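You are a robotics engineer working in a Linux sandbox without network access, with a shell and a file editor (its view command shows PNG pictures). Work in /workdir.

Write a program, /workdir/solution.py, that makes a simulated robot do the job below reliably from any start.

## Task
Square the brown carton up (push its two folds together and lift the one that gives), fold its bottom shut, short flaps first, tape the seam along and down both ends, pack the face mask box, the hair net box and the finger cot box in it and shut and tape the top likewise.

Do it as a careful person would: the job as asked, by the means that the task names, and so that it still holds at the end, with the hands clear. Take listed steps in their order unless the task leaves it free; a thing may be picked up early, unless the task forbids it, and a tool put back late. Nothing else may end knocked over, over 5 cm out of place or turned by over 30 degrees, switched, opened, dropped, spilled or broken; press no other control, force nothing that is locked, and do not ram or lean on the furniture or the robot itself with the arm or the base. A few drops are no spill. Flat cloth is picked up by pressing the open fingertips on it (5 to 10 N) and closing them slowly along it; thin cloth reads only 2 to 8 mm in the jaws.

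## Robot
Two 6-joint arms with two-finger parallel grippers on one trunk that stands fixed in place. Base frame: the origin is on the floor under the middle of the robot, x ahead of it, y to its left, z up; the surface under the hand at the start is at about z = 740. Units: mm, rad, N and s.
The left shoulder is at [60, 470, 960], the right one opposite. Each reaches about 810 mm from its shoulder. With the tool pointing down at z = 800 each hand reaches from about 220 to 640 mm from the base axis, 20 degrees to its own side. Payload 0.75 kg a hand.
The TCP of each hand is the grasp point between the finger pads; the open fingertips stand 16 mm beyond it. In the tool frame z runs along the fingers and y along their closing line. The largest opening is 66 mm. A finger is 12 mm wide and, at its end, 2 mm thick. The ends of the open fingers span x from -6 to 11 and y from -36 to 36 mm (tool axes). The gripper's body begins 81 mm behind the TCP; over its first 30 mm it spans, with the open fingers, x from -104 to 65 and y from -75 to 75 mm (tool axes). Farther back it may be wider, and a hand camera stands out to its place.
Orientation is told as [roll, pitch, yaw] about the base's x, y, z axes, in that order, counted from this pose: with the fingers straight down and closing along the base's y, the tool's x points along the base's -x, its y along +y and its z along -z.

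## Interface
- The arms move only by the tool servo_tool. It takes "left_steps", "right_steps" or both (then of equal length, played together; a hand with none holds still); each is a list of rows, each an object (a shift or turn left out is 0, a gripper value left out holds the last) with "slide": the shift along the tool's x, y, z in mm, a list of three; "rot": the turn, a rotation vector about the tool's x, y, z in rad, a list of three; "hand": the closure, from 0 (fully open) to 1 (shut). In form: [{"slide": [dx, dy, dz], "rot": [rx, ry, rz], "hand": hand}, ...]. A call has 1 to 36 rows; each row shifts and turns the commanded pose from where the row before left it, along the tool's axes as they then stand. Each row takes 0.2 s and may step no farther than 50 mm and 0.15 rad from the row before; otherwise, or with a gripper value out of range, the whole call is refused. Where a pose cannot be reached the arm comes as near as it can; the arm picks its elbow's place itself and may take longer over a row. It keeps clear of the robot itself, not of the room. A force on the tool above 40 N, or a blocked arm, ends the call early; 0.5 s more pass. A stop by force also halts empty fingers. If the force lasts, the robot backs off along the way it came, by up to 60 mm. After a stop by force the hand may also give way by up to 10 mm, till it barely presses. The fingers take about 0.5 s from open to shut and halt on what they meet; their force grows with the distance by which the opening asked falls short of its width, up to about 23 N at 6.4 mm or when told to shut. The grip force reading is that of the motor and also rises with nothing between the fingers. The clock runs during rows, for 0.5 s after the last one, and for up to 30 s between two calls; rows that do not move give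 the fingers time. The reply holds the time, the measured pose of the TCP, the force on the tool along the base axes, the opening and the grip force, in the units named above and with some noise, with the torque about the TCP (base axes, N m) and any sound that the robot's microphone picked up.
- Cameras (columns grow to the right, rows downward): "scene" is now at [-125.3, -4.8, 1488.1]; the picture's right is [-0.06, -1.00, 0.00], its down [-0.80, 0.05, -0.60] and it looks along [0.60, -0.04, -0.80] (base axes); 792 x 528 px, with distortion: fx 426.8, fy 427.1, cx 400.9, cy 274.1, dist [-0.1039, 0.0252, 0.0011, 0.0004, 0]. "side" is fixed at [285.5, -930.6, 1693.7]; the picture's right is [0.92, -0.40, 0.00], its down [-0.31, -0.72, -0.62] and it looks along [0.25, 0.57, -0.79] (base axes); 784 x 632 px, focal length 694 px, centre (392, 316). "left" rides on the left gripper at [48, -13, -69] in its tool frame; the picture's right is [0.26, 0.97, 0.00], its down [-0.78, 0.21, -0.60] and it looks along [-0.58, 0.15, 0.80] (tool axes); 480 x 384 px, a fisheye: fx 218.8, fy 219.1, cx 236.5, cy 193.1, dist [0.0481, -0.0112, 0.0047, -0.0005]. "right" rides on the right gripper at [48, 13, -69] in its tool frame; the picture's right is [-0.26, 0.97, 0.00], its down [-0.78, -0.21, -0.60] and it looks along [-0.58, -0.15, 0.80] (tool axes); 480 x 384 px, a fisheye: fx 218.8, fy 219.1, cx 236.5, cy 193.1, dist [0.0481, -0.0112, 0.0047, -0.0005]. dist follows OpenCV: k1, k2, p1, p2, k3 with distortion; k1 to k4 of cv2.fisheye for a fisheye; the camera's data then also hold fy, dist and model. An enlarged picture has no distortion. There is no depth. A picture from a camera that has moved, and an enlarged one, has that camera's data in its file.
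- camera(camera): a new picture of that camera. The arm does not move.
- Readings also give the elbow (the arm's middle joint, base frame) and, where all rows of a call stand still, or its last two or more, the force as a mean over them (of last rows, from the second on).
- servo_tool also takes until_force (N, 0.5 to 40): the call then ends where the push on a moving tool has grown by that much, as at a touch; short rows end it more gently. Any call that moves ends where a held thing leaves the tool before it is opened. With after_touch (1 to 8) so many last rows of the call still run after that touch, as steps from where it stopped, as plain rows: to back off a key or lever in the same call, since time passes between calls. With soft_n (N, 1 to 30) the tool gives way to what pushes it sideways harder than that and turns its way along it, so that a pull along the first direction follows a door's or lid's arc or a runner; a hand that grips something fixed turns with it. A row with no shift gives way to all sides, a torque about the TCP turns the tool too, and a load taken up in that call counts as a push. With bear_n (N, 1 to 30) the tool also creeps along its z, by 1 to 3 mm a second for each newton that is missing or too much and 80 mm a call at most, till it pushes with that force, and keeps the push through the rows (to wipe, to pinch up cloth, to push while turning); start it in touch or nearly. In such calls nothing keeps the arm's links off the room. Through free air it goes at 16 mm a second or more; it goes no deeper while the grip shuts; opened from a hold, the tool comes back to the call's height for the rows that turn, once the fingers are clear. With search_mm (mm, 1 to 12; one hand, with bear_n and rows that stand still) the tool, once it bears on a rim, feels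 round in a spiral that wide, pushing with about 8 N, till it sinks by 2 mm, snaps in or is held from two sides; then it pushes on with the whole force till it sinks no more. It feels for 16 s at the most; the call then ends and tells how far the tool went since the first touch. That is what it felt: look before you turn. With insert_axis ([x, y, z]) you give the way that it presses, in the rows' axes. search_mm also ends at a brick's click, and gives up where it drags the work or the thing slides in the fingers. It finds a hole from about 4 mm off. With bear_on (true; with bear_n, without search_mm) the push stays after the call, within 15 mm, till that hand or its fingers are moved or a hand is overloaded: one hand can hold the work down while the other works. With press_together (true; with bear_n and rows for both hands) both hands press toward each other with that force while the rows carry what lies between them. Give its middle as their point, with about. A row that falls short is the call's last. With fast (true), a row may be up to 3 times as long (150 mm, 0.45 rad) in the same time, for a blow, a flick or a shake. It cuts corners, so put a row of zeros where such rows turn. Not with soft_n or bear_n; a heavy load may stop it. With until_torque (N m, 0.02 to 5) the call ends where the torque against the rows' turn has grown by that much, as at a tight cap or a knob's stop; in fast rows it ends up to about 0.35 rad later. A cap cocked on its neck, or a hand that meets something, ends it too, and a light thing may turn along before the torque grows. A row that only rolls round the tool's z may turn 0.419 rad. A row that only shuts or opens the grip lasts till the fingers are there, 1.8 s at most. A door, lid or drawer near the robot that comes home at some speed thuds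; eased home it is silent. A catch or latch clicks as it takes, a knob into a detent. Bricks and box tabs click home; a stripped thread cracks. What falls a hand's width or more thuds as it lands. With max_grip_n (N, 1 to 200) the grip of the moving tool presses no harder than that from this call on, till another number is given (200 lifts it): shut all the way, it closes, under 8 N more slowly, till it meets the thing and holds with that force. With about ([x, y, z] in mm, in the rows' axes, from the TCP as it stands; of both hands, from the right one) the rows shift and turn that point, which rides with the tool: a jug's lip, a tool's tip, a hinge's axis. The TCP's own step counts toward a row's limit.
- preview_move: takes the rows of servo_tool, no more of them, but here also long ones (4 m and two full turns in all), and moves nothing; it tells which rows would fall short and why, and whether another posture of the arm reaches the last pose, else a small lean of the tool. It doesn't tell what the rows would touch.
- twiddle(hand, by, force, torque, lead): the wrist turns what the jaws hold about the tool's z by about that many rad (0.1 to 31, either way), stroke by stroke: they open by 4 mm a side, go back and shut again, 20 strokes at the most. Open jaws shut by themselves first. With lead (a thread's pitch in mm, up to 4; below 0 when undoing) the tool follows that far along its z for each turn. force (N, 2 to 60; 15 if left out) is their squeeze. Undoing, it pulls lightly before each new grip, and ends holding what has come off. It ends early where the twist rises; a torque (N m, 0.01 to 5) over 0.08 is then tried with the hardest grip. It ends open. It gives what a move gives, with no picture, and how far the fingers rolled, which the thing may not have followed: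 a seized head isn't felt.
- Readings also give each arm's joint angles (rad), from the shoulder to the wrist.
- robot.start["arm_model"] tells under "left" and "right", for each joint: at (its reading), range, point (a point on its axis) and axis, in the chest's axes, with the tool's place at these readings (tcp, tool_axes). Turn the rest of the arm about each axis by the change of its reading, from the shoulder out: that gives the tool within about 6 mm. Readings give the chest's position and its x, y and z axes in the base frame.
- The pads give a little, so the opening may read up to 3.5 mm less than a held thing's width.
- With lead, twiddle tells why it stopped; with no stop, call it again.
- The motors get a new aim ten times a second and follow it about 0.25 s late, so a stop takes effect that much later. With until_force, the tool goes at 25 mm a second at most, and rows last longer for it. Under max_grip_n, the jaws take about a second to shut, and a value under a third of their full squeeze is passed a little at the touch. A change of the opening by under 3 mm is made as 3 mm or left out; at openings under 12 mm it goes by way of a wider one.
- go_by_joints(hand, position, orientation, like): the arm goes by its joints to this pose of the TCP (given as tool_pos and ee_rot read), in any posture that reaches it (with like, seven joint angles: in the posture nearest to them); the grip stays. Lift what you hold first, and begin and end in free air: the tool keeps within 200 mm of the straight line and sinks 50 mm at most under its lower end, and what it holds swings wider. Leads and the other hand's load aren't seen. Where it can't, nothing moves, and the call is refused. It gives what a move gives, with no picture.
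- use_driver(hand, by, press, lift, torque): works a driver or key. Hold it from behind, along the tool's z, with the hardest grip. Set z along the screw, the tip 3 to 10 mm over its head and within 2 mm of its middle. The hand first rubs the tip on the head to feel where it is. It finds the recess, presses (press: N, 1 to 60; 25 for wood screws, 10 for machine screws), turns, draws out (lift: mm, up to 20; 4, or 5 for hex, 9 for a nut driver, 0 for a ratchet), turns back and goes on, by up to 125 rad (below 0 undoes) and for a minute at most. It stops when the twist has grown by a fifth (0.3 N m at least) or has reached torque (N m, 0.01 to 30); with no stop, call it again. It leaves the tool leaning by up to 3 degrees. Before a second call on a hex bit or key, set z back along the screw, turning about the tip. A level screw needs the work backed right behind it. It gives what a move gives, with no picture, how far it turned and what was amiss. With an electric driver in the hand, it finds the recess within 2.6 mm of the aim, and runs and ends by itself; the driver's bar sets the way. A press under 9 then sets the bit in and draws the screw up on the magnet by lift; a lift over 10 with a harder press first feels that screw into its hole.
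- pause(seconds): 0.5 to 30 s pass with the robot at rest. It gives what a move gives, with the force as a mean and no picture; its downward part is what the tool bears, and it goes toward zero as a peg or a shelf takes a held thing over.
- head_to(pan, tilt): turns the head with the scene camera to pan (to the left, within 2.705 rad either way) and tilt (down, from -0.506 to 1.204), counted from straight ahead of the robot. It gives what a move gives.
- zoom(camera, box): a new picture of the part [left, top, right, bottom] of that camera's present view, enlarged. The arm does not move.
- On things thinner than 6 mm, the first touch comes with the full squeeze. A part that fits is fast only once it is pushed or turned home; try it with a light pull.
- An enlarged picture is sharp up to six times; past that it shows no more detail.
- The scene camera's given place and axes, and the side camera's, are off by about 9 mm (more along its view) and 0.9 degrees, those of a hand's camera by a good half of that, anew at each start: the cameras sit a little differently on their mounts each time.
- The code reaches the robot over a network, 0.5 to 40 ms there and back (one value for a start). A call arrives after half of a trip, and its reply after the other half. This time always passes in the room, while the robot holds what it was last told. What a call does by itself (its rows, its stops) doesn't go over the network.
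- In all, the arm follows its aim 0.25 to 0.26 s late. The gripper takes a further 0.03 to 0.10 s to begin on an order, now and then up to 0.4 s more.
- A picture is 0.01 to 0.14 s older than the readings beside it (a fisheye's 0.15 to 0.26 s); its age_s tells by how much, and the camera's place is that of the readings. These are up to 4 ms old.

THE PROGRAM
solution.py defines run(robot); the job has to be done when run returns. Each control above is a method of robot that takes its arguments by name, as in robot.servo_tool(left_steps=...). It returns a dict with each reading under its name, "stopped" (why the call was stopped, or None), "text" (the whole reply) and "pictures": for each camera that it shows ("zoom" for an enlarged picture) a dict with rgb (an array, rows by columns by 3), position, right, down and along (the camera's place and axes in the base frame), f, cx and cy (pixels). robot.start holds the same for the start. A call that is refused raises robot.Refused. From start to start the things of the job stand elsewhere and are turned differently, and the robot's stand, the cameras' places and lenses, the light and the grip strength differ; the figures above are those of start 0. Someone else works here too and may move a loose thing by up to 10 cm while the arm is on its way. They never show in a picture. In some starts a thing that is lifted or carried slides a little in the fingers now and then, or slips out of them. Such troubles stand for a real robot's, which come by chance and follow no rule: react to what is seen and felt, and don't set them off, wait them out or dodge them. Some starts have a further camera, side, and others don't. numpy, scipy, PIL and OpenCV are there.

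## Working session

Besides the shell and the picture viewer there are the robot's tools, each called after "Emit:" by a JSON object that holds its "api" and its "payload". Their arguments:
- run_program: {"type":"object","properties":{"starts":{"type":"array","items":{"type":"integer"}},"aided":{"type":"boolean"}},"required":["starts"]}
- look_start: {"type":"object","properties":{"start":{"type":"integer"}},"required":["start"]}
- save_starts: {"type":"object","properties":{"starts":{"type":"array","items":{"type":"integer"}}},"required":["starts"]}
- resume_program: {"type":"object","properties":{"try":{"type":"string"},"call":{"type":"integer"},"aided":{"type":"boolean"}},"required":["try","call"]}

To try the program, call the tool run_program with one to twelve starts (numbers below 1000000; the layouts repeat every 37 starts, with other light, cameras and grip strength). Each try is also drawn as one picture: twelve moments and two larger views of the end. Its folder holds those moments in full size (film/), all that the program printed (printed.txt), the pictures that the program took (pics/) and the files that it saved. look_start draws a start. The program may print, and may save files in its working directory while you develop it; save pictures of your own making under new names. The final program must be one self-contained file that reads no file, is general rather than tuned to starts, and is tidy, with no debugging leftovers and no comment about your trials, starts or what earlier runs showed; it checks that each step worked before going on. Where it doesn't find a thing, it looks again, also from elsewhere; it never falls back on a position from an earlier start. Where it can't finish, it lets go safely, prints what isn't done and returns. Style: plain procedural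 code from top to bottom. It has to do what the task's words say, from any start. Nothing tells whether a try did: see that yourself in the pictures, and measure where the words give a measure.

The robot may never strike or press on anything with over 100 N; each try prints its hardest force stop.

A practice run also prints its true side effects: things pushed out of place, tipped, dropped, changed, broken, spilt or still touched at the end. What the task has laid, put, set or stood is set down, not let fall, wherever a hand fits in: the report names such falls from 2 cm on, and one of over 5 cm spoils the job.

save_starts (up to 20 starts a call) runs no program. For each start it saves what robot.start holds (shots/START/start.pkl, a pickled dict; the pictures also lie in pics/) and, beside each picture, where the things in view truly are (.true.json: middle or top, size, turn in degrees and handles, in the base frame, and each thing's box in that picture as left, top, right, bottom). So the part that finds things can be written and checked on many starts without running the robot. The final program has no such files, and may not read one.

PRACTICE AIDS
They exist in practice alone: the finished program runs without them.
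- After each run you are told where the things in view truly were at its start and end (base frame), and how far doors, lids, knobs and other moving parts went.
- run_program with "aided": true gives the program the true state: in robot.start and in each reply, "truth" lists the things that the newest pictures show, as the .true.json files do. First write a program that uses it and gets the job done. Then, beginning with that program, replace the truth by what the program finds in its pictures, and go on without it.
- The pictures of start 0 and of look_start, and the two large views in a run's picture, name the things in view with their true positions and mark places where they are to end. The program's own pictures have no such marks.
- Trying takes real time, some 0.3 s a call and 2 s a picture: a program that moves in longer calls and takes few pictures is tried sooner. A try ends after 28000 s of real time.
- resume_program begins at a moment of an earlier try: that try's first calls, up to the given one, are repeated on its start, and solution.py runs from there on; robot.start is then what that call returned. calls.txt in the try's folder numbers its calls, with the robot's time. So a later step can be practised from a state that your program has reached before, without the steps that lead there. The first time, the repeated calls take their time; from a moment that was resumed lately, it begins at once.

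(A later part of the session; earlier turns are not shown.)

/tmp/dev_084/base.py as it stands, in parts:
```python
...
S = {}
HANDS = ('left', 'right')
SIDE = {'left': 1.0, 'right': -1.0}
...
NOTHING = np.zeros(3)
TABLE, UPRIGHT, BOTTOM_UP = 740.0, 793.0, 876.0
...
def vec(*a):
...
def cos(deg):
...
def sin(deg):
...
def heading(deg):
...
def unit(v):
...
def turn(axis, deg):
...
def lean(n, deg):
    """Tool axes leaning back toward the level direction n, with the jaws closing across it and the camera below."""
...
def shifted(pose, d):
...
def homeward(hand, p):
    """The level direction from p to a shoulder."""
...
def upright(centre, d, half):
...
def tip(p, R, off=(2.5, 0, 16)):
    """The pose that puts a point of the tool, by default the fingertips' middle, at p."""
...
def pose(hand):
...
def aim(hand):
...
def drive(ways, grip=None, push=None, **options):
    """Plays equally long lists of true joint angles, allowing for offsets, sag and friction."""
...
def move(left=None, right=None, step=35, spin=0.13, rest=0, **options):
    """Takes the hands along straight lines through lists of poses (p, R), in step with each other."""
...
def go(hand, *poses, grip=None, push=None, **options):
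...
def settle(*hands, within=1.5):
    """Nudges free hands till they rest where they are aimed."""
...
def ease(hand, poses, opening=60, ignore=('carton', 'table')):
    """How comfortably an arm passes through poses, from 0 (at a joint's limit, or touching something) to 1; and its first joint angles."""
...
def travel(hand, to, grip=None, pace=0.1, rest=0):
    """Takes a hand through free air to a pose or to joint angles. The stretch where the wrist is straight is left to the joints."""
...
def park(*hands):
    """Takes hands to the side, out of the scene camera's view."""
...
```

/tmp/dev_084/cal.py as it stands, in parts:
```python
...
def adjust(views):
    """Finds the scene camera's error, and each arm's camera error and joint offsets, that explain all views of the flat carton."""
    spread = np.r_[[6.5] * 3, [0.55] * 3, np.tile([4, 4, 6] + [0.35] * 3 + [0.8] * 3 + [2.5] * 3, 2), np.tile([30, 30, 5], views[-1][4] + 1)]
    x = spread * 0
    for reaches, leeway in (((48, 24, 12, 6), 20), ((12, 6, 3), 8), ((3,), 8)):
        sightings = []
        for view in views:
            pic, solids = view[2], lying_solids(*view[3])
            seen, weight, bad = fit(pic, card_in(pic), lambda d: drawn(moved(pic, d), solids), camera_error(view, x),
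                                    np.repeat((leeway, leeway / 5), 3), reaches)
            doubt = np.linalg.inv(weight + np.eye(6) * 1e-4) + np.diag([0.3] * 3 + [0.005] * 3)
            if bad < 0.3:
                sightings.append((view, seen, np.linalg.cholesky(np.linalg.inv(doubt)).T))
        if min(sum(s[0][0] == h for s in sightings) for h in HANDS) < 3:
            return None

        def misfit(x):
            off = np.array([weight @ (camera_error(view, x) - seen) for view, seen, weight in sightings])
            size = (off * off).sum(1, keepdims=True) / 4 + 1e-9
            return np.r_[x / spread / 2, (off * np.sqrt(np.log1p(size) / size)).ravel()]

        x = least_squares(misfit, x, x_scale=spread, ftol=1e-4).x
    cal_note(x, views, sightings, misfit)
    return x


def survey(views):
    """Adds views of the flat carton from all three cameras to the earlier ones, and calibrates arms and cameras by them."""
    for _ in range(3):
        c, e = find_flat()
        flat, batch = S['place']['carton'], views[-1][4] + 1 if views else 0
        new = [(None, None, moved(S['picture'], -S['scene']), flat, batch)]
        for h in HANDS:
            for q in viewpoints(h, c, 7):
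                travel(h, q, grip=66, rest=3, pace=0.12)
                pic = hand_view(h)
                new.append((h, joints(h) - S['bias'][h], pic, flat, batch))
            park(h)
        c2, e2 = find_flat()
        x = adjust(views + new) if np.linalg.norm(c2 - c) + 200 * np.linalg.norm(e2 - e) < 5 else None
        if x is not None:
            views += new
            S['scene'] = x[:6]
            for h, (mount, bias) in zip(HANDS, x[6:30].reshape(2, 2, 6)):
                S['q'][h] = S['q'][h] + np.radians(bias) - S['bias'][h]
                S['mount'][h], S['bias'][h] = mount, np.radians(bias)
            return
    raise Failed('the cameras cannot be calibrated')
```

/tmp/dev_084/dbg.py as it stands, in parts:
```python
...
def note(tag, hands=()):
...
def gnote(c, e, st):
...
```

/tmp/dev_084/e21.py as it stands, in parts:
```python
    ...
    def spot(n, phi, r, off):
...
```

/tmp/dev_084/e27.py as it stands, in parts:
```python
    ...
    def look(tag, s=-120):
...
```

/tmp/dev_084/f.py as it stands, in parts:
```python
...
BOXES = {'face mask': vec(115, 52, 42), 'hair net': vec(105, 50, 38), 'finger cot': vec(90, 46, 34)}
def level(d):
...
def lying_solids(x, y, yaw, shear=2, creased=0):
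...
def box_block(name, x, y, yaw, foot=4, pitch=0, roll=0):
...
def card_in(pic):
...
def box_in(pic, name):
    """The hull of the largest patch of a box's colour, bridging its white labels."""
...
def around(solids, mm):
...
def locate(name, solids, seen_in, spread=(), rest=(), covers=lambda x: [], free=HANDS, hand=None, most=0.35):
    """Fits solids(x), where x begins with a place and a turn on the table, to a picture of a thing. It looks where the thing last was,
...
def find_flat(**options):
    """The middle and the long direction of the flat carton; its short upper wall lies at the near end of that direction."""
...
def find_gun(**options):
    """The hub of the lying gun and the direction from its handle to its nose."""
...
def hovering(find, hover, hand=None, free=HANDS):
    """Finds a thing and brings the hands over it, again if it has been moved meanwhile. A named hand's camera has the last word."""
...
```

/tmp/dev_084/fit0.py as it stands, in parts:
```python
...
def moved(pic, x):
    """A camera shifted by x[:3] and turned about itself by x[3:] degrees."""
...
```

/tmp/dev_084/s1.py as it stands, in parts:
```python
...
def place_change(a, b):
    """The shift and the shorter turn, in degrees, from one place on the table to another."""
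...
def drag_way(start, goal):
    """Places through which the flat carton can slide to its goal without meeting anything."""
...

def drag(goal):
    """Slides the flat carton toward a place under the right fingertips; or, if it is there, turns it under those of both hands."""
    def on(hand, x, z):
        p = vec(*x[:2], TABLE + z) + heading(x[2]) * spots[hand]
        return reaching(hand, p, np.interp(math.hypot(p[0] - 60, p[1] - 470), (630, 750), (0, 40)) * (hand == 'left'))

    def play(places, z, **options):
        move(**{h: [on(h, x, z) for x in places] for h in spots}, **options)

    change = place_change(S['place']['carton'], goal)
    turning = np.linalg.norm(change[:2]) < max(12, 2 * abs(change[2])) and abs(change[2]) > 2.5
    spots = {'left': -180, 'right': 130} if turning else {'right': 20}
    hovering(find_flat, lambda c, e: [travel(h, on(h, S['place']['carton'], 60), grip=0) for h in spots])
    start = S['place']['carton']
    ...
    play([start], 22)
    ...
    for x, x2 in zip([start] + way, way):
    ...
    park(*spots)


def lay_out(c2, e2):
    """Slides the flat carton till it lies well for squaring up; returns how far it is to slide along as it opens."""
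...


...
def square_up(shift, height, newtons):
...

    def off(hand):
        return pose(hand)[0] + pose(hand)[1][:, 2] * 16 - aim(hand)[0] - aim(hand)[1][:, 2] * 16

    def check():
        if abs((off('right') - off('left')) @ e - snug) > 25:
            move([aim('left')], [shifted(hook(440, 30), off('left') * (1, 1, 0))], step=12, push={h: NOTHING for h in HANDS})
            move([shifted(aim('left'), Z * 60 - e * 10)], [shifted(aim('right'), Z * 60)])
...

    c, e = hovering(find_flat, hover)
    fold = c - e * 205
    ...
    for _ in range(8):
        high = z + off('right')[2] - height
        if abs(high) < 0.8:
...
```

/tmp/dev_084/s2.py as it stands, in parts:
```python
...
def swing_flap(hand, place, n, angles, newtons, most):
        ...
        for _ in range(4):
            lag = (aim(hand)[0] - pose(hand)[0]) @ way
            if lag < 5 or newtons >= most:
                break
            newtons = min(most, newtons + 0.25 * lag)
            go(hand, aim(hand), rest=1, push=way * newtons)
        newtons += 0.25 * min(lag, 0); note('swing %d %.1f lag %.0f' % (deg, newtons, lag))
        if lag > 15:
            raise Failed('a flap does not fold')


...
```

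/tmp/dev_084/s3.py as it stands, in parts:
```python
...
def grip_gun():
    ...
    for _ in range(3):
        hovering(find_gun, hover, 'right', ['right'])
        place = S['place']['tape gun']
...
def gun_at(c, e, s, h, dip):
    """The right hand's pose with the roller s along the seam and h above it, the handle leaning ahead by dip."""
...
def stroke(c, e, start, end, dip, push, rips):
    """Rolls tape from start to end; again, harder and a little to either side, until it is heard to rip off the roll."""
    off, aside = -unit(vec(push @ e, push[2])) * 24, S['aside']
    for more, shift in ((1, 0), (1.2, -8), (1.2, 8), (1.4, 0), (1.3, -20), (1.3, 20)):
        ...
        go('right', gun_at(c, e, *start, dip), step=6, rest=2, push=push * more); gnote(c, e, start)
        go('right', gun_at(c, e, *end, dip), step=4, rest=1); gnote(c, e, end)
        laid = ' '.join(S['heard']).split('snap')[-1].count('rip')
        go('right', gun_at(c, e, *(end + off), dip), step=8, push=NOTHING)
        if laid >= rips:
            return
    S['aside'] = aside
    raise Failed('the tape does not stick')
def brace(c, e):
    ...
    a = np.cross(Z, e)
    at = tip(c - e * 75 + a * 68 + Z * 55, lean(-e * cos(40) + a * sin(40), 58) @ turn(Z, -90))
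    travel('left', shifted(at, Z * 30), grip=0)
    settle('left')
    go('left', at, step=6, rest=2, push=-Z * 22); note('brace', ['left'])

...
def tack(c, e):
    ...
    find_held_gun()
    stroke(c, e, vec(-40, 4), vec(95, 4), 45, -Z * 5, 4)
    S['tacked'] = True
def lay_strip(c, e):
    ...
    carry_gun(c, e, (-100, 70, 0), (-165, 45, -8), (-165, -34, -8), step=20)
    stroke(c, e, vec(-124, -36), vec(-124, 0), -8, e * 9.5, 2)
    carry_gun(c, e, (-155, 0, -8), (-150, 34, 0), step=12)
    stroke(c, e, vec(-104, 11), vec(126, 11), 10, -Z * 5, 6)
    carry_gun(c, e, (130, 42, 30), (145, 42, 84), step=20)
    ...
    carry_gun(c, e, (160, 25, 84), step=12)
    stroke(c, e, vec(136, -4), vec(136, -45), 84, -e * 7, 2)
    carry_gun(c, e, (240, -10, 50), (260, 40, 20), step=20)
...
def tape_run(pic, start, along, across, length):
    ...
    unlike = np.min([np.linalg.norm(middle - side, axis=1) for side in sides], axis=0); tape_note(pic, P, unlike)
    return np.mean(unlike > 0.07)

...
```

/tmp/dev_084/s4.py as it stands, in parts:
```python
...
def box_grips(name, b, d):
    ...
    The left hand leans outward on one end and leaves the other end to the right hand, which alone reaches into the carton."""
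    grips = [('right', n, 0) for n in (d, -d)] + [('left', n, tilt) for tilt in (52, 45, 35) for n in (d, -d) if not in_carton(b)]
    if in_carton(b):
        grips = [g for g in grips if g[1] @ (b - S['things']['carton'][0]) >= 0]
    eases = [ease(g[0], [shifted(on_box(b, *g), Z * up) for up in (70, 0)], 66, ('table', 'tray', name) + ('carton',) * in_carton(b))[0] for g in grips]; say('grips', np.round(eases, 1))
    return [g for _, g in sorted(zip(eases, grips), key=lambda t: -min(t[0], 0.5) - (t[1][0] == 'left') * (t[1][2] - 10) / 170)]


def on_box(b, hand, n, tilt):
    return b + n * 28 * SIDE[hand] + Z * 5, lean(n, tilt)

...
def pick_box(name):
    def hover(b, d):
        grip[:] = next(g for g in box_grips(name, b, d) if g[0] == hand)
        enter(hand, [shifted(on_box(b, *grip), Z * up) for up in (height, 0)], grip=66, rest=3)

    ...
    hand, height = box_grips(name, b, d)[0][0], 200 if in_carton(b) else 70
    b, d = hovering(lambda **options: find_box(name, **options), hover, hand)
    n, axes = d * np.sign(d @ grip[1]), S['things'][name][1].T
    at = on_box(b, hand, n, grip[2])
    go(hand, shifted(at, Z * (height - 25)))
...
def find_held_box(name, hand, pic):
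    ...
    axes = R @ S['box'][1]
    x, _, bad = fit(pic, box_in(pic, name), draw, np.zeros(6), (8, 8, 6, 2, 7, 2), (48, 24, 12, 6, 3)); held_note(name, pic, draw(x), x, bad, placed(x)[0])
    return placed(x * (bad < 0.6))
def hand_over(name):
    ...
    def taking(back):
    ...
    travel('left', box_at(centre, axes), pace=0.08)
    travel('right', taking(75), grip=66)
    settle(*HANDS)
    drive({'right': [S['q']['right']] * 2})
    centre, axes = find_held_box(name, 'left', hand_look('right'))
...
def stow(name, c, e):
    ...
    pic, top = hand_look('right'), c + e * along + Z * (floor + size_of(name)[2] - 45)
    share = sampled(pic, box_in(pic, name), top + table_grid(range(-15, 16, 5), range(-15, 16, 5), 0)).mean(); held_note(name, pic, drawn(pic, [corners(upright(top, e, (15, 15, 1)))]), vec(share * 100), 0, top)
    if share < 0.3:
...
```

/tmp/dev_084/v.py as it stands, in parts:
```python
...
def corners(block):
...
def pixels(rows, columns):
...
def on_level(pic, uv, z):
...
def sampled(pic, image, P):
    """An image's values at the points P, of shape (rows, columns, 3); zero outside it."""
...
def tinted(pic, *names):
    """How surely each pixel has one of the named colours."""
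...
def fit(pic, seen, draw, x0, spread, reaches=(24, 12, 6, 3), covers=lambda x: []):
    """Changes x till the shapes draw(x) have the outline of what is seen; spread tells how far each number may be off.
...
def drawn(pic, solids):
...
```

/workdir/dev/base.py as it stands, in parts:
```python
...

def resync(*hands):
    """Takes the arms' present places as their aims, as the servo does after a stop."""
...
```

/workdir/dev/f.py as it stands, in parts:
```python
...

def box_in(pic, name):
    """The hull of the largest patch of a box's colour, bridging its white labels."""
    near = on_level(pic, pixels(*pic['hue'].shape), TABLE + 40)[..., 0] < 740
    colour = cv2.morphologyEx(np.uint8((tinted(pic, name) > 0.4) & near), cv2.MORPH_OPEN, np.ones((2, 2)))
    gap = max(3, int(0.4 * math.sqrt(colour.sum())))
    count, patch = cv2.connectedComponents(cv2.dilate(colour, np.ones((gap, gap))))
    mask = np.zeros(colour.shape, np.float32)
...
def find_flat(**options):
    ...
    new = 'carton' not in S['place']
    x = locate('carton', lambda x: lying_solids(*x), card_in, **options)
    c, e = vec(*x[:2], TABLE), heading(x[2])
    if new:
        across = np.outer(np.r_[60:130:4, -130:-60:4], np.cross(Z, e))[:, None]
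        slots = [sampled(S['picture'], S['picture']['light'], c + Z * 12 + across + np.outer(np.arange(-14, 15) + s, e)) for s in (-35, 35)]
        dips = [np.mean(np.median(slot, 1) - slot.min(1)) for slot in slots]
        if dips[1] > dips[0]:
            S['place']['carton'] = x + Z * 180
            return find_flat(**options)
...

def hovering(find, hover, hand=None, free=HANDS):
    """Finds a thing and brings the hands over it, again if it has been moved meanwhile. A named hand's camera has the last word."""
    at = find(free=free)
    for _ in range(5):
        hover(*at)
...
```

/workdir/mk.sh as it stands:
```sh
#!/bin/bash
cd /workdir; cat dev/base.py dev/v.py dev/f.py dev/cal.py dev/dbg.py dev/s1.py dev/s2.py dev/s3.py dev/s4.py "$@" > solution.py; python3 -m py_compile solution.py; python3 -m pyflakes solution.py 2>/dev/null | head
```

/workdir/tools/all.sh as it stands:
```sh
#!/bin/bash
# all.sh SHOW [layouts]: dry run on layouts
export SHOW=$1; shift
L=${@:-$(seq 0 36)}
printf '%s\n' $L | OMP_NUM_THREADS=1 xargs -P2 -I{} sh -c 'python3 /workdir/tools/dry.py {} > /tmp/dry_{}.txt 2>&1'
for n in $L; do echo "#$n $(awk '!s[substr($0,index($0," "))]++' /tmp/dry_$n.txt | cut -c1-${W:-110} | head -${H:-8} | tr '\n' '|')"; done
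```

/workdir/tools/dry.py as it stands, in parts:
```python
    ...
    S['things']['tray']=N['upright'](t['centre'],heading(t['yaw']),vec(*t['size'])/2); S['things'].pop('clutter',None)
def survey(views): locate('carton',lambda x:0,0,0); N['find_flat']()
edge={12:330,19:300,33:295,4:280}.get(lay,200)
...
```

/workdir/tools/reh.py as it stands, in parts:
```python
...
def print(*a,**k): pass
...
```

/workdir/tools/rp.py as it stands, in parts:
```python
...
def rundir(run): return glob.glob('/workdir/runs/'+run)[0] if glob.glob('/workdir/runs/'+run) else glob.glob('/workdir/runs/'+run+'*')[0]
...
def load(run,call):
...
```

View /workdir/view/m.png

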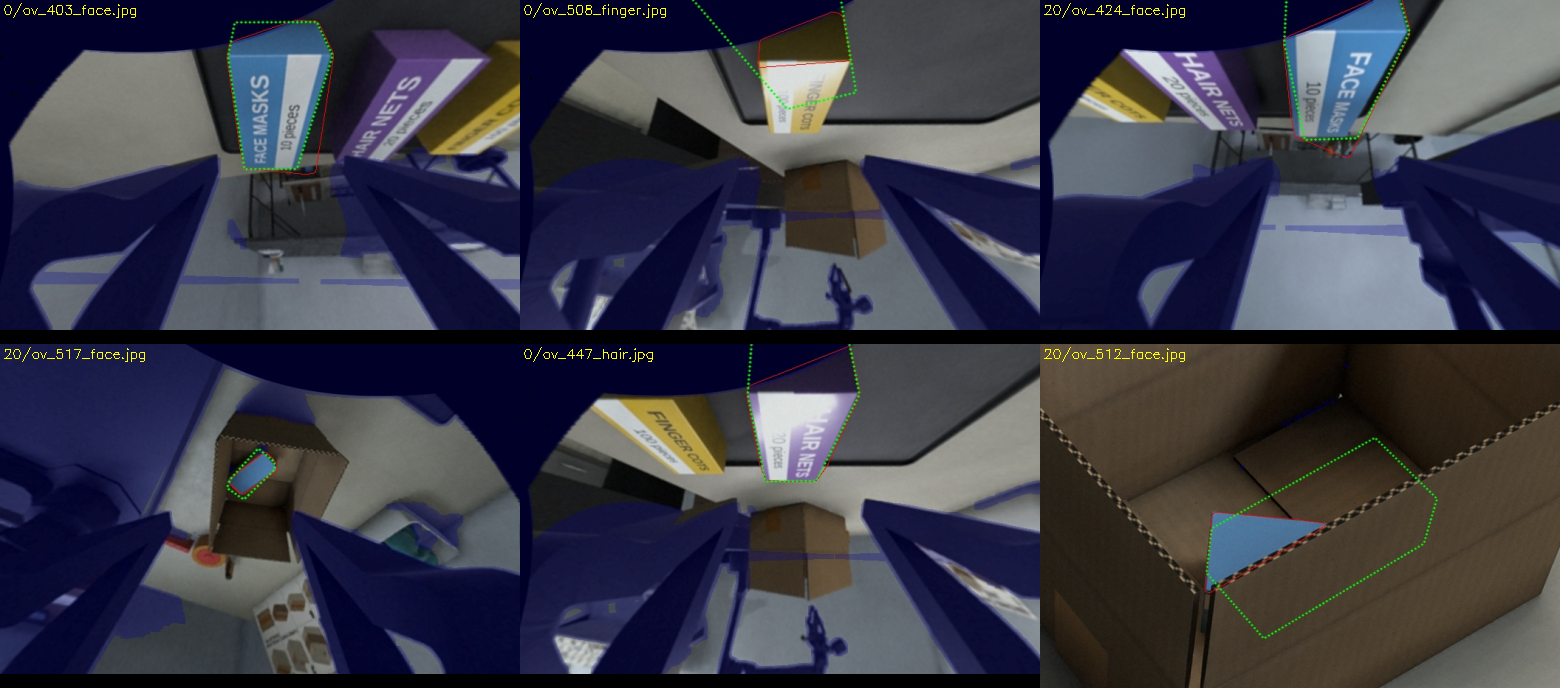

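```bash
cd /workdir; for s in 0 11 3 20 12 21 1 35 17; do echo -n "#$s "; awk '/MARK 2/{exit} {print}' runs/084_start$s/notes.txt | grep -E 'PLAN square|SEEN carton .*c\[|MARK 1|AGAIN|touch' | sed -E 's/^([0-9]+) SEEN carton.* c\[([-0-9]+) ([-0-9]+).*yaw([-0-9]+).*/(\2,\3,\4)/; s/^[0-9]+ PLAN square \[([^]]*)\].*/>\1</; s/^([0-9]+) touch ([-.0-9]+).*/t\2/; s/ MARK 1/M/' | uniq | tr '\n' ' ' | cut -c1-420; echo; done
```

```text
#0 (403,-170,-90) >470 -165 -72 65< (403,-170,-90) (468,-158,-94) >470 -165 -72 65< (468,-158,-94) (467,-158,-94) >470 -165 -72 65< 135M >470 -165 -72 65< (468,-163,-71) t3.6 

#11 (353,-220,-90) >350 -210 -96 85< (353,-220,-90) (355,-213,-98) >350 -210 -96 85< (355,-213,-98) >350 -210 -96 85< 120M (355,-213,-98) >350 -210 -96 85< (355,-213,-98) t-0.4 

#3 (267,-209,-85) >470 -150 -88 65< (267,-209,-85) (267,-209,-86) >470 -150 -88 65< (465,-135,-96) >470 -146 -89 65< >471 -146 -89 65< 132M >471 -146 -89 65< (465,-140,-88) t2.0 

#20 (353,-220,-90) >450 -225 -72 65< (353,-220,-90) (451,-224,-97) >450 -225 -72 65< (451,-224,-97) (451,-226,-74) >452 -222 -73 65< (451,-226,-74) >452 -222 -73 65< 169M (451,-226,-74) >452 -222 -73 65< (451,-226,-74) (451,-227,-74) t0.8 

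#12 (531,-280,-102) (531,-281,-103) (531,-280,-102) >370 -255 -88 65< (531,-280,-102) (531,-281,-103) (376,-254,-108) >370 -255 -88 65< (376,-254,-108) (372,-248,-87) >370 -255 -88 65< (372,-248,-87) >370 -255 -88 65< 138M (372,-248,-87) >370 -255 -88 65< (372,-248,-87) t-1.1 

#21 >410 -195 -88 65< (443,-143,-97) (413,-188,-100) >390 -195 -88 65< (413,-188,-100) (413,-187,-100) (403,-189,-87) >402 -191 -88 65< (403,-189,-87) >403 -191 -88 65< 129M (403,-189,-87) >403 -191 -88 65< (403,-189,-87) t-0.4 

#1 (446,-296,-41) >350 -255 -96 85< (446,-296,-41) (433,-282,-76) >350 -255 -96 85< (433,-282,-76) (433,-283,-76) (358,-259,-67) >350 -255 -96 85< (358,-259,-67) (359,-259,-67) (360,-257,-97) >354 -257 -97 65< (360,-257,-97) >350 -270 -96 65< (360,-257,-97) (356,-265,-98) >350 -270 -96 65< (356,-265,-98) (357,-267,-96) >350 -268 -96 65< 178M (357,-267,-96) >350 -268 -96 65< (357,-267,-96) t0.8 

#35 >490 -120 -80 65< (356,-151,-72) >488 -114 -79 65< >489 -115 -79 65< 118M >489 -115 -79 65< (488,-119,-79) t1.9 

#17 (411,-347,-75) (412,-347,-75) (411,-347,-75) (412,-347,-75) (411,-347,-75) (412,-347,-75) (411,-347,-75) (412,-347,-75) (411,-347,-75) (412,-347,-75) (411,-347,-75) >350 -330 -96 65< (411,-347,-75) (412,-347,-75) (411,-347,-75) (384,-311,-84) >366 -343 -87 85< (384,-311,-84) (385,-311,-84) (384,-311,-84) >470 -315 -88 65< (384,-311,-84) (489,-287,-85) (489,-287,-84) (489,-287,-85) >470 -315 -88 65< (489,-287,-85) (49
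```

```bash
cd /workdir; python3 - <<'E'
def sub(f,a,b):
    s=open('dev/'+f).read(); assert s.count(a)==1,(f,a,s.count(a)); open('dev/'+f,'w').write(s.replace(a,b))
# brace
sub('s3.py',"""    at = tip(c - e * 75 + a * 68 + Z * 55, lean(-e * cos(40) + a * sin(40), 58) @ turn(Z, -90))
    travel('left', shifted(at, Z * 30), grip=0)""","""    at = tip(c - e * 80 + a * 65 + Z * 55, lean(-e * cos(40) + a * sin(40), 52))
    travel('left', shifted(at, Z * 30), grip=24)""")
sub('s3.py',"push=-Z * 22); note('brace'","push=-Z * 21); note('brace'")
# stroke
sub('s3.py',"""        go('right', gun_at(c, e, *end, dip), step=4, rest=1); gnote(c, e, end)
        laid = ' '.join(S['heard']).split('snap')[-1].count('rip')
        go('right', gun_at(c, e, *(end + off), dip), step=8, push=NOTHING)
        if laid >= rips:""","""        go('right', gun_at(c, e, *end, dip), step=4, rest=1)
        last = end + way * np.clip(lag('right') @ (e * way[0] + Z * way[1]), 0, 20)
        go('right', gun_at(c, e, *last, dip), step=4, rest=1); gnote(c, e, end)
        laid = ' '.join(S['heard']).count('rip')
        go('right', gun_at(c, e, *(last + off), dip), step=8, push=NOTHING)
        if laid >= rips:""")
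sub('s3.py',"    off, aside = -unit(vec(push @ e, push[2])) * 24, S['aside']","    way, off, aside = unit(end - start), -unit(vec(push @ e, push[2])) * 24, S['aside']")
sub('s3.py',"vec(-40, 4), vec(95, 4), 45, -Z * 5, 4)","vec(-40, 4), vec(85, 4), 45, -Z * 5, 3)")
sub('s3.py',"vec(-124, -36), vec(-124, 0), -8, e * 9.5, 2)","vec(-124, -33), vec(-124, 3), -8, e * 9.5, 2)")
sub('s3.py',"vec(-104, 11), vec(126, 11), 10, -Z * 5, 6)","vec(-104, 11), vec(118, 11), 10, -Z * 5, 6)")
sub('s3.py',"vec(136, -4), vec(136, -45), 84, -e * 7, 2)","vec(136, -2), vec(136, -42), 84, -e * 7, 2)")
sub('s3.py',"return np.mean(unlike > 0.07)","return np.mean(unlike > 0.09)")
sub('base.py',"""def resync(*hands):""",'''def lag(hand):
    """How far a hand's working point is behind its aim."""
    (p, R), (p2, R2) = pose(hand), aim(hand)
    return p2 - p + (R2 - R) @ S['point'][hand]


def resync(*hands):''')
sub('s1.py',"""    def off(hand):
        return pose(hand)[0] + pose(hand)[1][:, 2] * 16 - aim(hand)[0] - aim(hand)[1][:, 2] * 16

""","")
s=open('dev/s1.py').read()
s=s.replace("(off('right') - off('left'))","(lag('left') - lag('right'))").replace("off('left') * (1, 1, 0)","lag('left') * (-1, -1, 0)").replace("z + off('right')[2]","z - lag('right')[2]")
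assert "off('" not in s; open('dev/s1.py','w').write(s)
s=open('dev/s2.py').read()
s=s.replace("lag = (aim(hand)[0] - pose(hand)[0]) @ way","behind = (aim(hand)[0] - pose(hand)[0]) @ way").replace("if lag < 5","if behind < 5").replace("0.25 * lag)","0.25 * behind)").replace("min(lag, 0)","min(behind, 0)").replace("newtons, lag))","newtons, behind))").replace("if lag > 15","if behind > 15")
open('dev/s2.py','w').write(s)
# first sighting
sub('f.py',"""    x = locate('carton', lambda x: lying_solids(*x), card_in, **options)
    c, e = vec(*x[:2], TABLE), heading(x[2])
    if new:""","""    x = locate('carton', lambda x: lying_solids(*x[:3]) + S['head']['along'] * x[3], card_in, (1 if S['scene'].any() else 15,), (0,), **options)
    c, e = vec(*x[:2], TABLE), heading(x[2])
    if new:""")
sub('f.py',"c + Z * 12 + across + np.outer(np.arange(-14, 15) + s, e))","c + Z * 12 + across + np.outer(np.arange(-20, 21) + s, e))")
sub('f.py',"S['place']['carton'] = x + Z * 180","S['place']['carton'] = x[:3] + Z * 180")
sub('cal.py',"moved(S['picture'], -S['scene']), flat, batch)]","moved(look(around(lying_solids(*flat), 30)), -S['scene']), flat, batch)]")
sub('cal.py',"np.r_[[6.5] * 3, [0.55] * 3,","np.r_[[7.5] * 3, [0.5] * 3,")
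sub('cal.py',"""        if min(sum(s[0][0] == h for s in sightings) for h in HANDS) < 3:""","""        counts = [sum(s[0][0] == eye for s in sightings) for eye in (None, *HANDS)]
        if np.less(counts, (1, 3, 3)).any():""")
# box colour patch
sub('f.py','''def box_in(pic, name):
    """The hull of the largest patch of a box's colour, bridging its white labels."""
    near = on_level(pic, pixels(*pic['hue'].shape), TABLE + 40)[..., 0] < 740
    colour = cv2.morphologyEx(np.uint8((tinted(pic, name) > 0.4) & near), cv2.MORPH_OPEN, np.ones((2, 2)))
    gap = max(3, int(0.4 * math.sqrt(colour.sum())))
''','''def box_in(pic, name, z=TABLE + 40):
    """The hull of the largest patch of a box's colour, bridging its white labels; the box is at about the height z."""
    near = on_level(pic, pixels(*pic['hue'].shape), z)[..., 0] < 740
    colour = cv2.morphologyEx(np.uint8((tinted(pic, name) > 0.4) & near), cv2.MORPH_OPEN, np.ones((2, 2)))
    pieces = cv2.connectedComponents(colour)[1]
    colour *= np.bincount(pieces.ravel())[pieces] > 0.01 * colour.sum()
    gap = int(np.clip(22 * pic['f'] / (pic['position'][2] - z), 3, 70))
''')
sub('f.py','''def hovering(find, hover, hand=None, free=HANDS):
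    """Finds a thing and brings the hands over it, again if it has been moved meanwhile. A named hand's camera has the last word."""
    at = find(free=free)
''','''def hovering(at, find, hover, hand=None, free=HANDS):
    """Brings the hands over a thing that was just found, again if it has been moved meanwhile. A named hand's camera has the last word."""
''')
sub('s1.py',"c, e = hovering(find_flat, hover)","c, e = hovering(find_flat(), find_flat, hover)")
sub('s3.py',"hovering(find_gun, hover, 'right', ['right'])","hovering(find_gun(free=['right']), find_gun, hover, 'right', ['right'])")
sub('s4.py',"b, d = hovering(lambda **options","b, d = hovering((b, d), lambda **options")
# drag
a=open('dev/s1.py').read(); i=a.index('def drag(goal)'); j=a.index('def lay_out')
a=a[:i]+'''def pressing(hand, spot, place, z, facing):
    """The pose with the fingertips z above a spot of the flat carton; the hand is turned as it would be with the carton at facing."""
    p, far = (vec(*x[:2], TABLE + z) + level(heading(x[2])) @ vec(*spot, 0) for x in (place, facing))
    return tip(p, lean(homeward(hand, far), np.interp(math.hypot(far[0] - 60, far[1] - 470), (630, 750), (0, 40)) * (hand == 'left')))


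def drag(goal):
    """Slides the flat carton toward a place under the right fingertips; or, if it is near, turns it under those of both hands."""
    def on(hand, x, z):
        return pressing(hand, spots[hand], x, z, x if turning else S['place']['carton'])

    def play(places, z, **options):
        move(**{h: [on(h, x, z) for x in places] for h in spots}, **options)

    def comfort(spot):
        ends = [here + np.clip(change, -most, most) * t for t in (0, 1)]
        return min(0.4, *(ease('left', [pressing('left', spot, x, z, x) for z in (70, 8)], 0)[0] for x in ends)) + abs(spot[0]) / 1000

    here, most = S['place']['carton'], vec(15, 15, 35)
    change = place_change(here, goal)
    turning = np.linalg.norm(change[:2]) < max(12, 2 * abs(change[2])) and abs(change[2]) > 2.5
    spots = {'left': max(((-180, 0), (-160, 100), (-90, 110), (-160, -100)), key=comfort), 'right': (130, 0)} if turning else {'right': (15, 0)}
    hovering((vec(*here[:2], TABLE), heading(here[2])), find_flat, lambda c, e: [travel(h, on(h, S['place']['carton'], 60), grip=0) for h in spots])
    start = S['place']['carton']
    way = [start + np.clip(change, -most, most)] if turning else drag_way(start, vec(*goal[:2], start[2]))
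    play([start], 22)
    play([start], 8, step=5, rest=1, push={h: -Z * 5 for h in spots})
    for x, x2 in zip([start] + way, way):
        lead = {h: unit(on(h, x2, 0)[0] - on(h, x, 0)[0]) * 2 - Z * 5 for h in spots}
        play([x], 8, push=lead)
        play(np.linspace(x, x2, 6), 8, step=12, spin=0.06, rest=2)
    play(way[-1:], 16, rest=1, push={h: NOTHING for h in spots})
    play(way[-1:], 70)
    S['place']['carton'], S['things']['carton'] = way[-1], upright((*way[-1][:2], TABLE), heading(way[-1][2]), (207, 137, 14))
    park(*spots)


'''+a[j:]
open('dev/s1.py','w').write(a)
# grips and hand-over
sub('s4.py',"""    eases = [ease(g[0], [shifted(on_box(b, *g), Z * up)""","""    eases = [ease(g[0], [shifted(on_box(name, b, *g), Z * up)""")
sub('s4.py',"key=lambda t: -min(t[0], 0.5) - (t[1][0] == 'left') * (t[1][2] - 10) / 170)]","key=lambda t: -worth(t[0], *t[1]))]")
sub('s4.py',"""    grips = [('right', n, 0) for n in (d, -d)] +""","""    def worth(comfort, hand, n, tilt):
        return comfort / 50 + (min(comfort, 0.12) * 5 + tilt / 50 if hand == 'left' else min(comfort, 0.5) * 3.1)

    grips = [('right', n, 0) for n in (d, -d)] +""")
sub('s4.py',"""def on_box(b, hand, n, tilt):
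    return b + n * 28 * SIDE[hand] + Z * 5, lean(n, tilt)""","""def on_box(name, b, hand, n, tilt):
    return b + n * (min(54 - tilt / 2, BOXES[name][0] / 2 - 17) if hand == 'left' else -28) + Z * 5, lean(n, tilt)""")
sub('s4.py',"shifted(on_box(b, *grip), Z * up)","shifted(on_box(name, b, *grip), Z * up)")
sub('s4.py',"at = on_box(b, hand, n, grip[2])","at = on_box(name, b, hand, n, grip[2])")
sub('s4.py',"x, _, bad = fit(pic, box_in(pic, name), draw, np.zeros(6), (8, 8, 6, 2, 7, 2), (48, 24, 12, 6, 3))","x, _, bad = fit(pic, box_in(pic, name, p[2] + 15), draw, np.zeros(6), (10, 3, 5, 2, 7, 2), (24, 24, 12, 6, 3))")
sub('s4.py',"""    travel('right', taking(75), grip=66)
    settle(*HANDS)
    drive({'right': [S['q']['right']] * 2})""","""    travel('right', (centre + axes @ vec(-72, 0, 88), axes @ turn(Y, -30) @ lean(X, 0)), grip=66)
    settle('left')
    drive({'right': [S['q']['right']] * 2})""")
sub('s4.py',"share = sampled(pic, box_in(pic, name), top","share = sampled(pic, box_in(pic, name, top[2]), top")
E
grep -n "box_in" dev/dbg.py tools/dry*.py; ./mk.sh dev/t1.py; python3 - <<'E'
exec(open('/workdir/tools/rp.py').read())
print(turn(Y,-30)@lean(X,0))
import re
for run in ['084_start%d'%s for s in (0,1,11,20,19,5,17,12)]:
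    out=[]
    for l in open(rundir(run)+'/notes.txt'):
        m=re.match(r'(\d+) SEEN (.*) box (left |right |wide )?\[([^\]]*)\] bad(....)',l)
        if m and float(m[5])<.9:
            pic=load(run,int(m[1])); name=m[2]; x0=vec(*map(float,m[4].split()))
            if name+' box' in S['place']: x0[:3]=S['place'][name+' box']
            x,w,bad=fit(pic,box_in(pic,name),lambda x:drawn(pic,[corners(box_block(name,*x))]),x0,(20,20,6,1,.5,.5))
            if m[3] in('left ','right ') or abs(bad-float(m[5]))>.08: out.append('%s%s %s>%.2f'%(m[1],(m[3] or ' ')[0],m[5],bad))
        m=re.match(r'(\d+) SEEN carton (wide )\[([^\]]*)\] bad(....)',l)
        if m and int(m[1])<10:
            pic=load(run,int(m[1])); x,w,bad=fit(pic,card_in(pic),lambda x:drawn(pic,lying_solids(*x[:3])+S['head']['along']*x[3]),vec(*map(float,m[3].split()),0),(20,20,6,15)); out.append('flat %s %s>%.2f'%(x.round(),m[4],bad))
    print(run,out)
E
```

```text
dev/dbg.py:209:    cv2.imwrite('ov_%03d_held.jpg' % S['n'], overlay(pic, shapes, box_in(pic, name)))
tools/dry_more.py:1:N.update(find_held_gun=lambda:0,tape_run=lambda *a:1,hand_look=lambda h:None,gnote=lambda *a:0,bnote=lambda *a:0,note=lambda *a:0,held_note=lambda *a:0,box_in=lambda *a:0,sampled=lambda *a:np.ones(1),drawn=lambda *a:0)
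[[ 0.87  0.    0.5 ]
 [ 0.   -1.    0.  ]
 [ 0.5   0.   -0.87]]
084_start0 ['flat [ 406. -141.   92.  -13.] 0.36>0.38', '403l 0.37>0.05', '447l 0.04>0.04', '508l 0.80>0.33']
084_start1 ['flat [ 449. -305.  -41.   -7.] 0.15>0.03', '47w 0.27>0.14', '49w 0.02>0.24', '142  0.28>0.02', '444l 0.09>0.07', '495l 0.06>0.06', '564l 0.04>0.04']
084_start11 ['flat [ 354. -205.   90.   -7.] 0.35>0.33', '367l 0.03>0.07', '439l 0.05>0.05', '501l 0.04>0.04']
084_start20 ['flat [ 343. -235.   92.    4.] 0.38>0.35', '83w 0.19>0.02', '85w 0.20>0.02', '161  0.19>0.02', '163  0.30>0.02', '420  0.19>0.02', '422  0.19>0.02', '424l 0.54>0.07', '427w 0.19>0.02', '504l 0.67>0.90', '506r 0.12>0.82', '508  0.86>1.00', '517r 0.50>0.39', '530r 0.51>0.46']
084_start19 ['flat [ 461. -290.   79.  -10.] 0.44>0.55']
084_start5 ['flat [ 486. -338.   74.    6.] 0.47>0.42']
084_start17 ['flat [ 391. -332.  -75.   31.] 0.54>0.08', '141w 0.51>0.25', '143l 0.07>0.07', '272w 0.50>0.99', '274l 0.07>0.07']
084_start12 ['flat [ 558. -274.   81.  -13.] 0.38>0.28']
```

```bash
cd /workdir; python3 - <<'E'
def sub(f,a,b):
    s=open('dev/'+f).read(); assert s.count(a)==1,(f,a,s.count(a)); open('dev/'+f,'w').write(s.replace(a,b))
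sub('f.py',"""    x = locate('carton', lambda x: lying_solids(*x[:3]) + S['head']['along'] * x[3], card_in, (1 if S['scene'].any() else 15,), (0,), **options)
""","""    depth, most = (1, 0.4) if S['scene'].any() else (15, 0.7)
    x = locate('carton', lambda x: lying_solids(*x[:3]) + S['head']['along'] * x[3], card_in, (depth,), (0,), most=most, **options)
""")
s=open('tools/dry.py').read()
s=s.replace("def survey(views): locate","S['head']={'along':vec(.6,0,-.8)}\ndef survey(views): locate")
open('tools/dry.py','w').write(s)
E
./mk.sh dev/t1.py;  W=100 H=6 tools/all.sh 'FAILED,AGAIN' 2>&1 | grep -v '^#[0-9]* dry ok' | cut -c1-230
```

```text
#0 40 AGAIN the carton does not open|FAILED the carton does not open|dry ok 100 calls 171 s|
#1 48 AGAIN the carton does not open|FAILED the carton does not open|dry ok 96 calls 183 s|
#2 22 AGAIN the carton does not open|FAILED the carton does not open|dry ok 82 calls 132 s|
#3 30 AGAIN the carton does not open|FAILED the carton does not open|dry ok 90 calls 151 s|
#4 27 AGAIN the carton does not open|FAILED the carton does not open|dry ok 78 calls 132 s|
#5 36 AGAIN the carton does not open|FAILED the carton does not open|dry ok 84 calls 155 s|
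#6 37 AGAIN the carton does not open|FAILED the carton does not open|dry ok 88 calls 156 s|
#7 37 AGAIN the carton does not open|FAILED the carton does not open|dry ok 88 calls 157 s|
#8 20 AGAIN the carton does not open|FAILED the carton does not open|dry ok 74 calls 121 s|
#9 37 AGAIN the carton does not open|FAILED the carton does not open|dry ok 88 calls 154 s|
#10 49 AGAIN the carton does not open|FAILED the carton does not open|dry ok 100 calls 182 s|
#11 29 AGAIN the carton does not open|FAILED the carton does not open|dry ok 80 calls 142 s|
#12 39 AGAIN the carton does not open|FAILED the carton does not open|dry ok 90 calls 159 s|
#13 39 AGAIN the carton does not open|FAILED the carton does not open|dry ok 96 calls 163 s|
#14 21 AGAIN the carton does not open|FAILED the carton does not open|dry ok 78 calls 127 s|
#15 21 AGAIN the carton does not open|FAILED the carton does not open|dry ok 78 calls 129 s|
#16 37 AGAIN the carton does not open|FAILED the carton does not open|dry ok 88 calls 160 s|
#17 37 AGAIN the carton does not open|FAILED the carton does not open|dry ok 88 calls 158 s|
#18 40 AGAIN the carton does not open|FAILED the carton does not open|dry ok 100 calls 170 s|
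#19 DRY call 8 l finger table 723|DRY call 9 l finger table 721|DRY call 10 l finger table 721|31 AGAIN the carton does not open|FAILED the carton does not open|dry ok 88 calls 153 s|
#20 39 AGAIN the carton does not open|FAILED the carton does not open|dry ok 96 calls 166 s|
#21 46 AGAIN the carton does not open|FAILED the carton does not open|dry ok 100 calls 176 s|
#22 29 AGAIN the carton does not open|FAILED the carton does not open|dry ok 80 calls 142 s|
#23 37 AGAIN the carton does not open|FAILED the carton does not open|dry ok 88 calls 158 s|
#24 37 AGAIN the carton does not open|FAILED the carton does not open|dry ok 88 calls 156 s|
#25 60 AGAIN the carton does not open|FAILED the carton does not open|dry ok 120 calls 220 s|
#26 21 AGAIN the carton does not open|FAILED the carton does not open|dry ok 78 calls 128 s|
#27 47 AGAIN the carton does not open|FAILED the carton does not open|dry ok 98 calls 181 s|
#28 21 AGAIN the carton does not open|FAILED the carton does not open|dry ok 78 calls 125 s|
#29 27 AGAIN the carton does not open|FAILED the carton does not open|dry ok 78 calls 133 s|
#30 28 AGAIN the carton does not open|FAILED the carton does not open|dry ok 82 calls 136 s|
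#31 DRY call 8 l finger table 725|DRY call 9 l finger table 723|DRY call 10 l finger table 723|36 AGAIN the carton does not open|FAILED the carton does not open|dry ok 84 calls 154 s|
#32 38 AGAIN the carton does not open|FAILED the carton does not open|dry ok 92 calls 165 s|
#33 26 AGAIN the carton does not open|FAILED the carton does not open|dry ok 74 calls 133 s|
#34 36 AGAIN the carton does not open|FAILED the carton does not open|dry ok 84 calls 151 s|
#35 38 AGAIN the carton does not open|FAILED the carton does not open|dry ok 92 calls 157 s|
#36 26 AGAIN the carton does not open|FAILED the carton does not open|dry ok 74 calls 129 s|
```

```bash
cd /workdir; cat tools/dry_more.py; grep -n "snug\|lag(" dev/s1.py; grep -n "snug" /tmp/dev_084/s1.py
```

```text
N.update(find_held_gun=lambda:0,tape_run=lambda *a:1,hand_look=lambda h:None,gnote=lambda *a:0,bnote=lambda *a:0,note=lambda *a:0,held_note=lambda *a:0,box_in=lambda *a:0,sampled=lambda *a:np.ones(1),drawn=lambda *a:0)
def fhb(name,hand,pic):
    p,R=N['pose'](hand); return p+R@S['box'][0],R@S['box'][1]
N['find_held_box']=fhb
w0=N['width']
def width(h):
    f=sys._getframe(1); caller=f.f_code.co_name
    return 22 if caller=='grip_gun' else N['BOXES'][f.f_locals['name']][1]-1 if caller=='grasp' else w0(h)
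N['width']=width
sq=N['square_up']
def square_up(*a):
    pose=N['pose']; N['pose']=lambda h:N['aim'](h) if sys._getframe(1).f_code.co_name=='off' else pose(h)
    r=sq(*a); N['pose']=pose; return r
N['square_up']=square_up
195:        if abs((lag('left') - lag('right')) @ e - snug) > 25:
196:            move([aim('left')], [shifted(hook(440, 30), lag('left') * (-1, -1, 0))], step=12, push={h: NOTHING for h in HANDS})
209:        high = z - lag('right')[2] - height
214:    move([stop(0, 1)], [hook(410, z)], rest=2, push=strut(0, newtons)); note('pressed z%.1f' % (z - lag('right')[2]), HANDS)
215:    snug = np.clip((lag('left') - lag('right')) @ e, -10, 10)
224:        last = now; note('arc %d %.0f' % (now[0], (lag('left') - lag('right')) @ e - snug), HANDS)
188:        if abs((off('right') - off('left')) @ e - snug) > 25:
208:    snug = np.clip((off('right') - off('left')) @ e, -10, 10)
217:        last = now; note('arc %d %.0f' % (now[0], (off('right') - off('left')) @ e - snug), HANDS)
```

```bash
cd /workdir; sed -i "s/co_name=='off'/co_name=='lag'/" tools/dry_more.py;  W=100 H=6 tools/all.sh 'FAILED,AGAIN' 2>&1 | grep -v '^#[0-9]* dry ok' | sed 's/DRY call//g; s/\[[^]]*\]//g' | cut -c1-170
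```

```text
#0  40 left jump  |dry ok 459 calls 868 s|
#1  452 right jump  |dry ok 468 calls 895 s|
#5  36 l rail box|dry ok 447 calls 847 s|
#10  48 l rail box| 49 l rail box| 50 l rail box| 52 l rail box|dry ok 468 calls 878 s|
#12  225 r bracket table 742|dry ok 466 calls 867 s|
#18  263 l finger box| 264 l finger box| 434 right jump  |dry ok 449 calls 857 s|
#19  8 l finger table 723| 9 l finger table 721| 10 l finger table 721|dry ok 455 calls 849 s|
#21  300 l finger box| 300 l cam table 741| 301 l cam table 741|dry ok 456 calls 867 s|
#26  22 left jump  |dry ok 440 calls 825 s|
#31  8 l finger table 725| 9 l finger table 723| 10 l finger table 723|dry ok 453 calls 848 s|
#32  445 right jump  |dry ok 461 calls 868 s|
#34  38 l rail box|dry ok 448 calls 844 s|
#36  281 l finger box|dry ok 438 calls 826 s|
```

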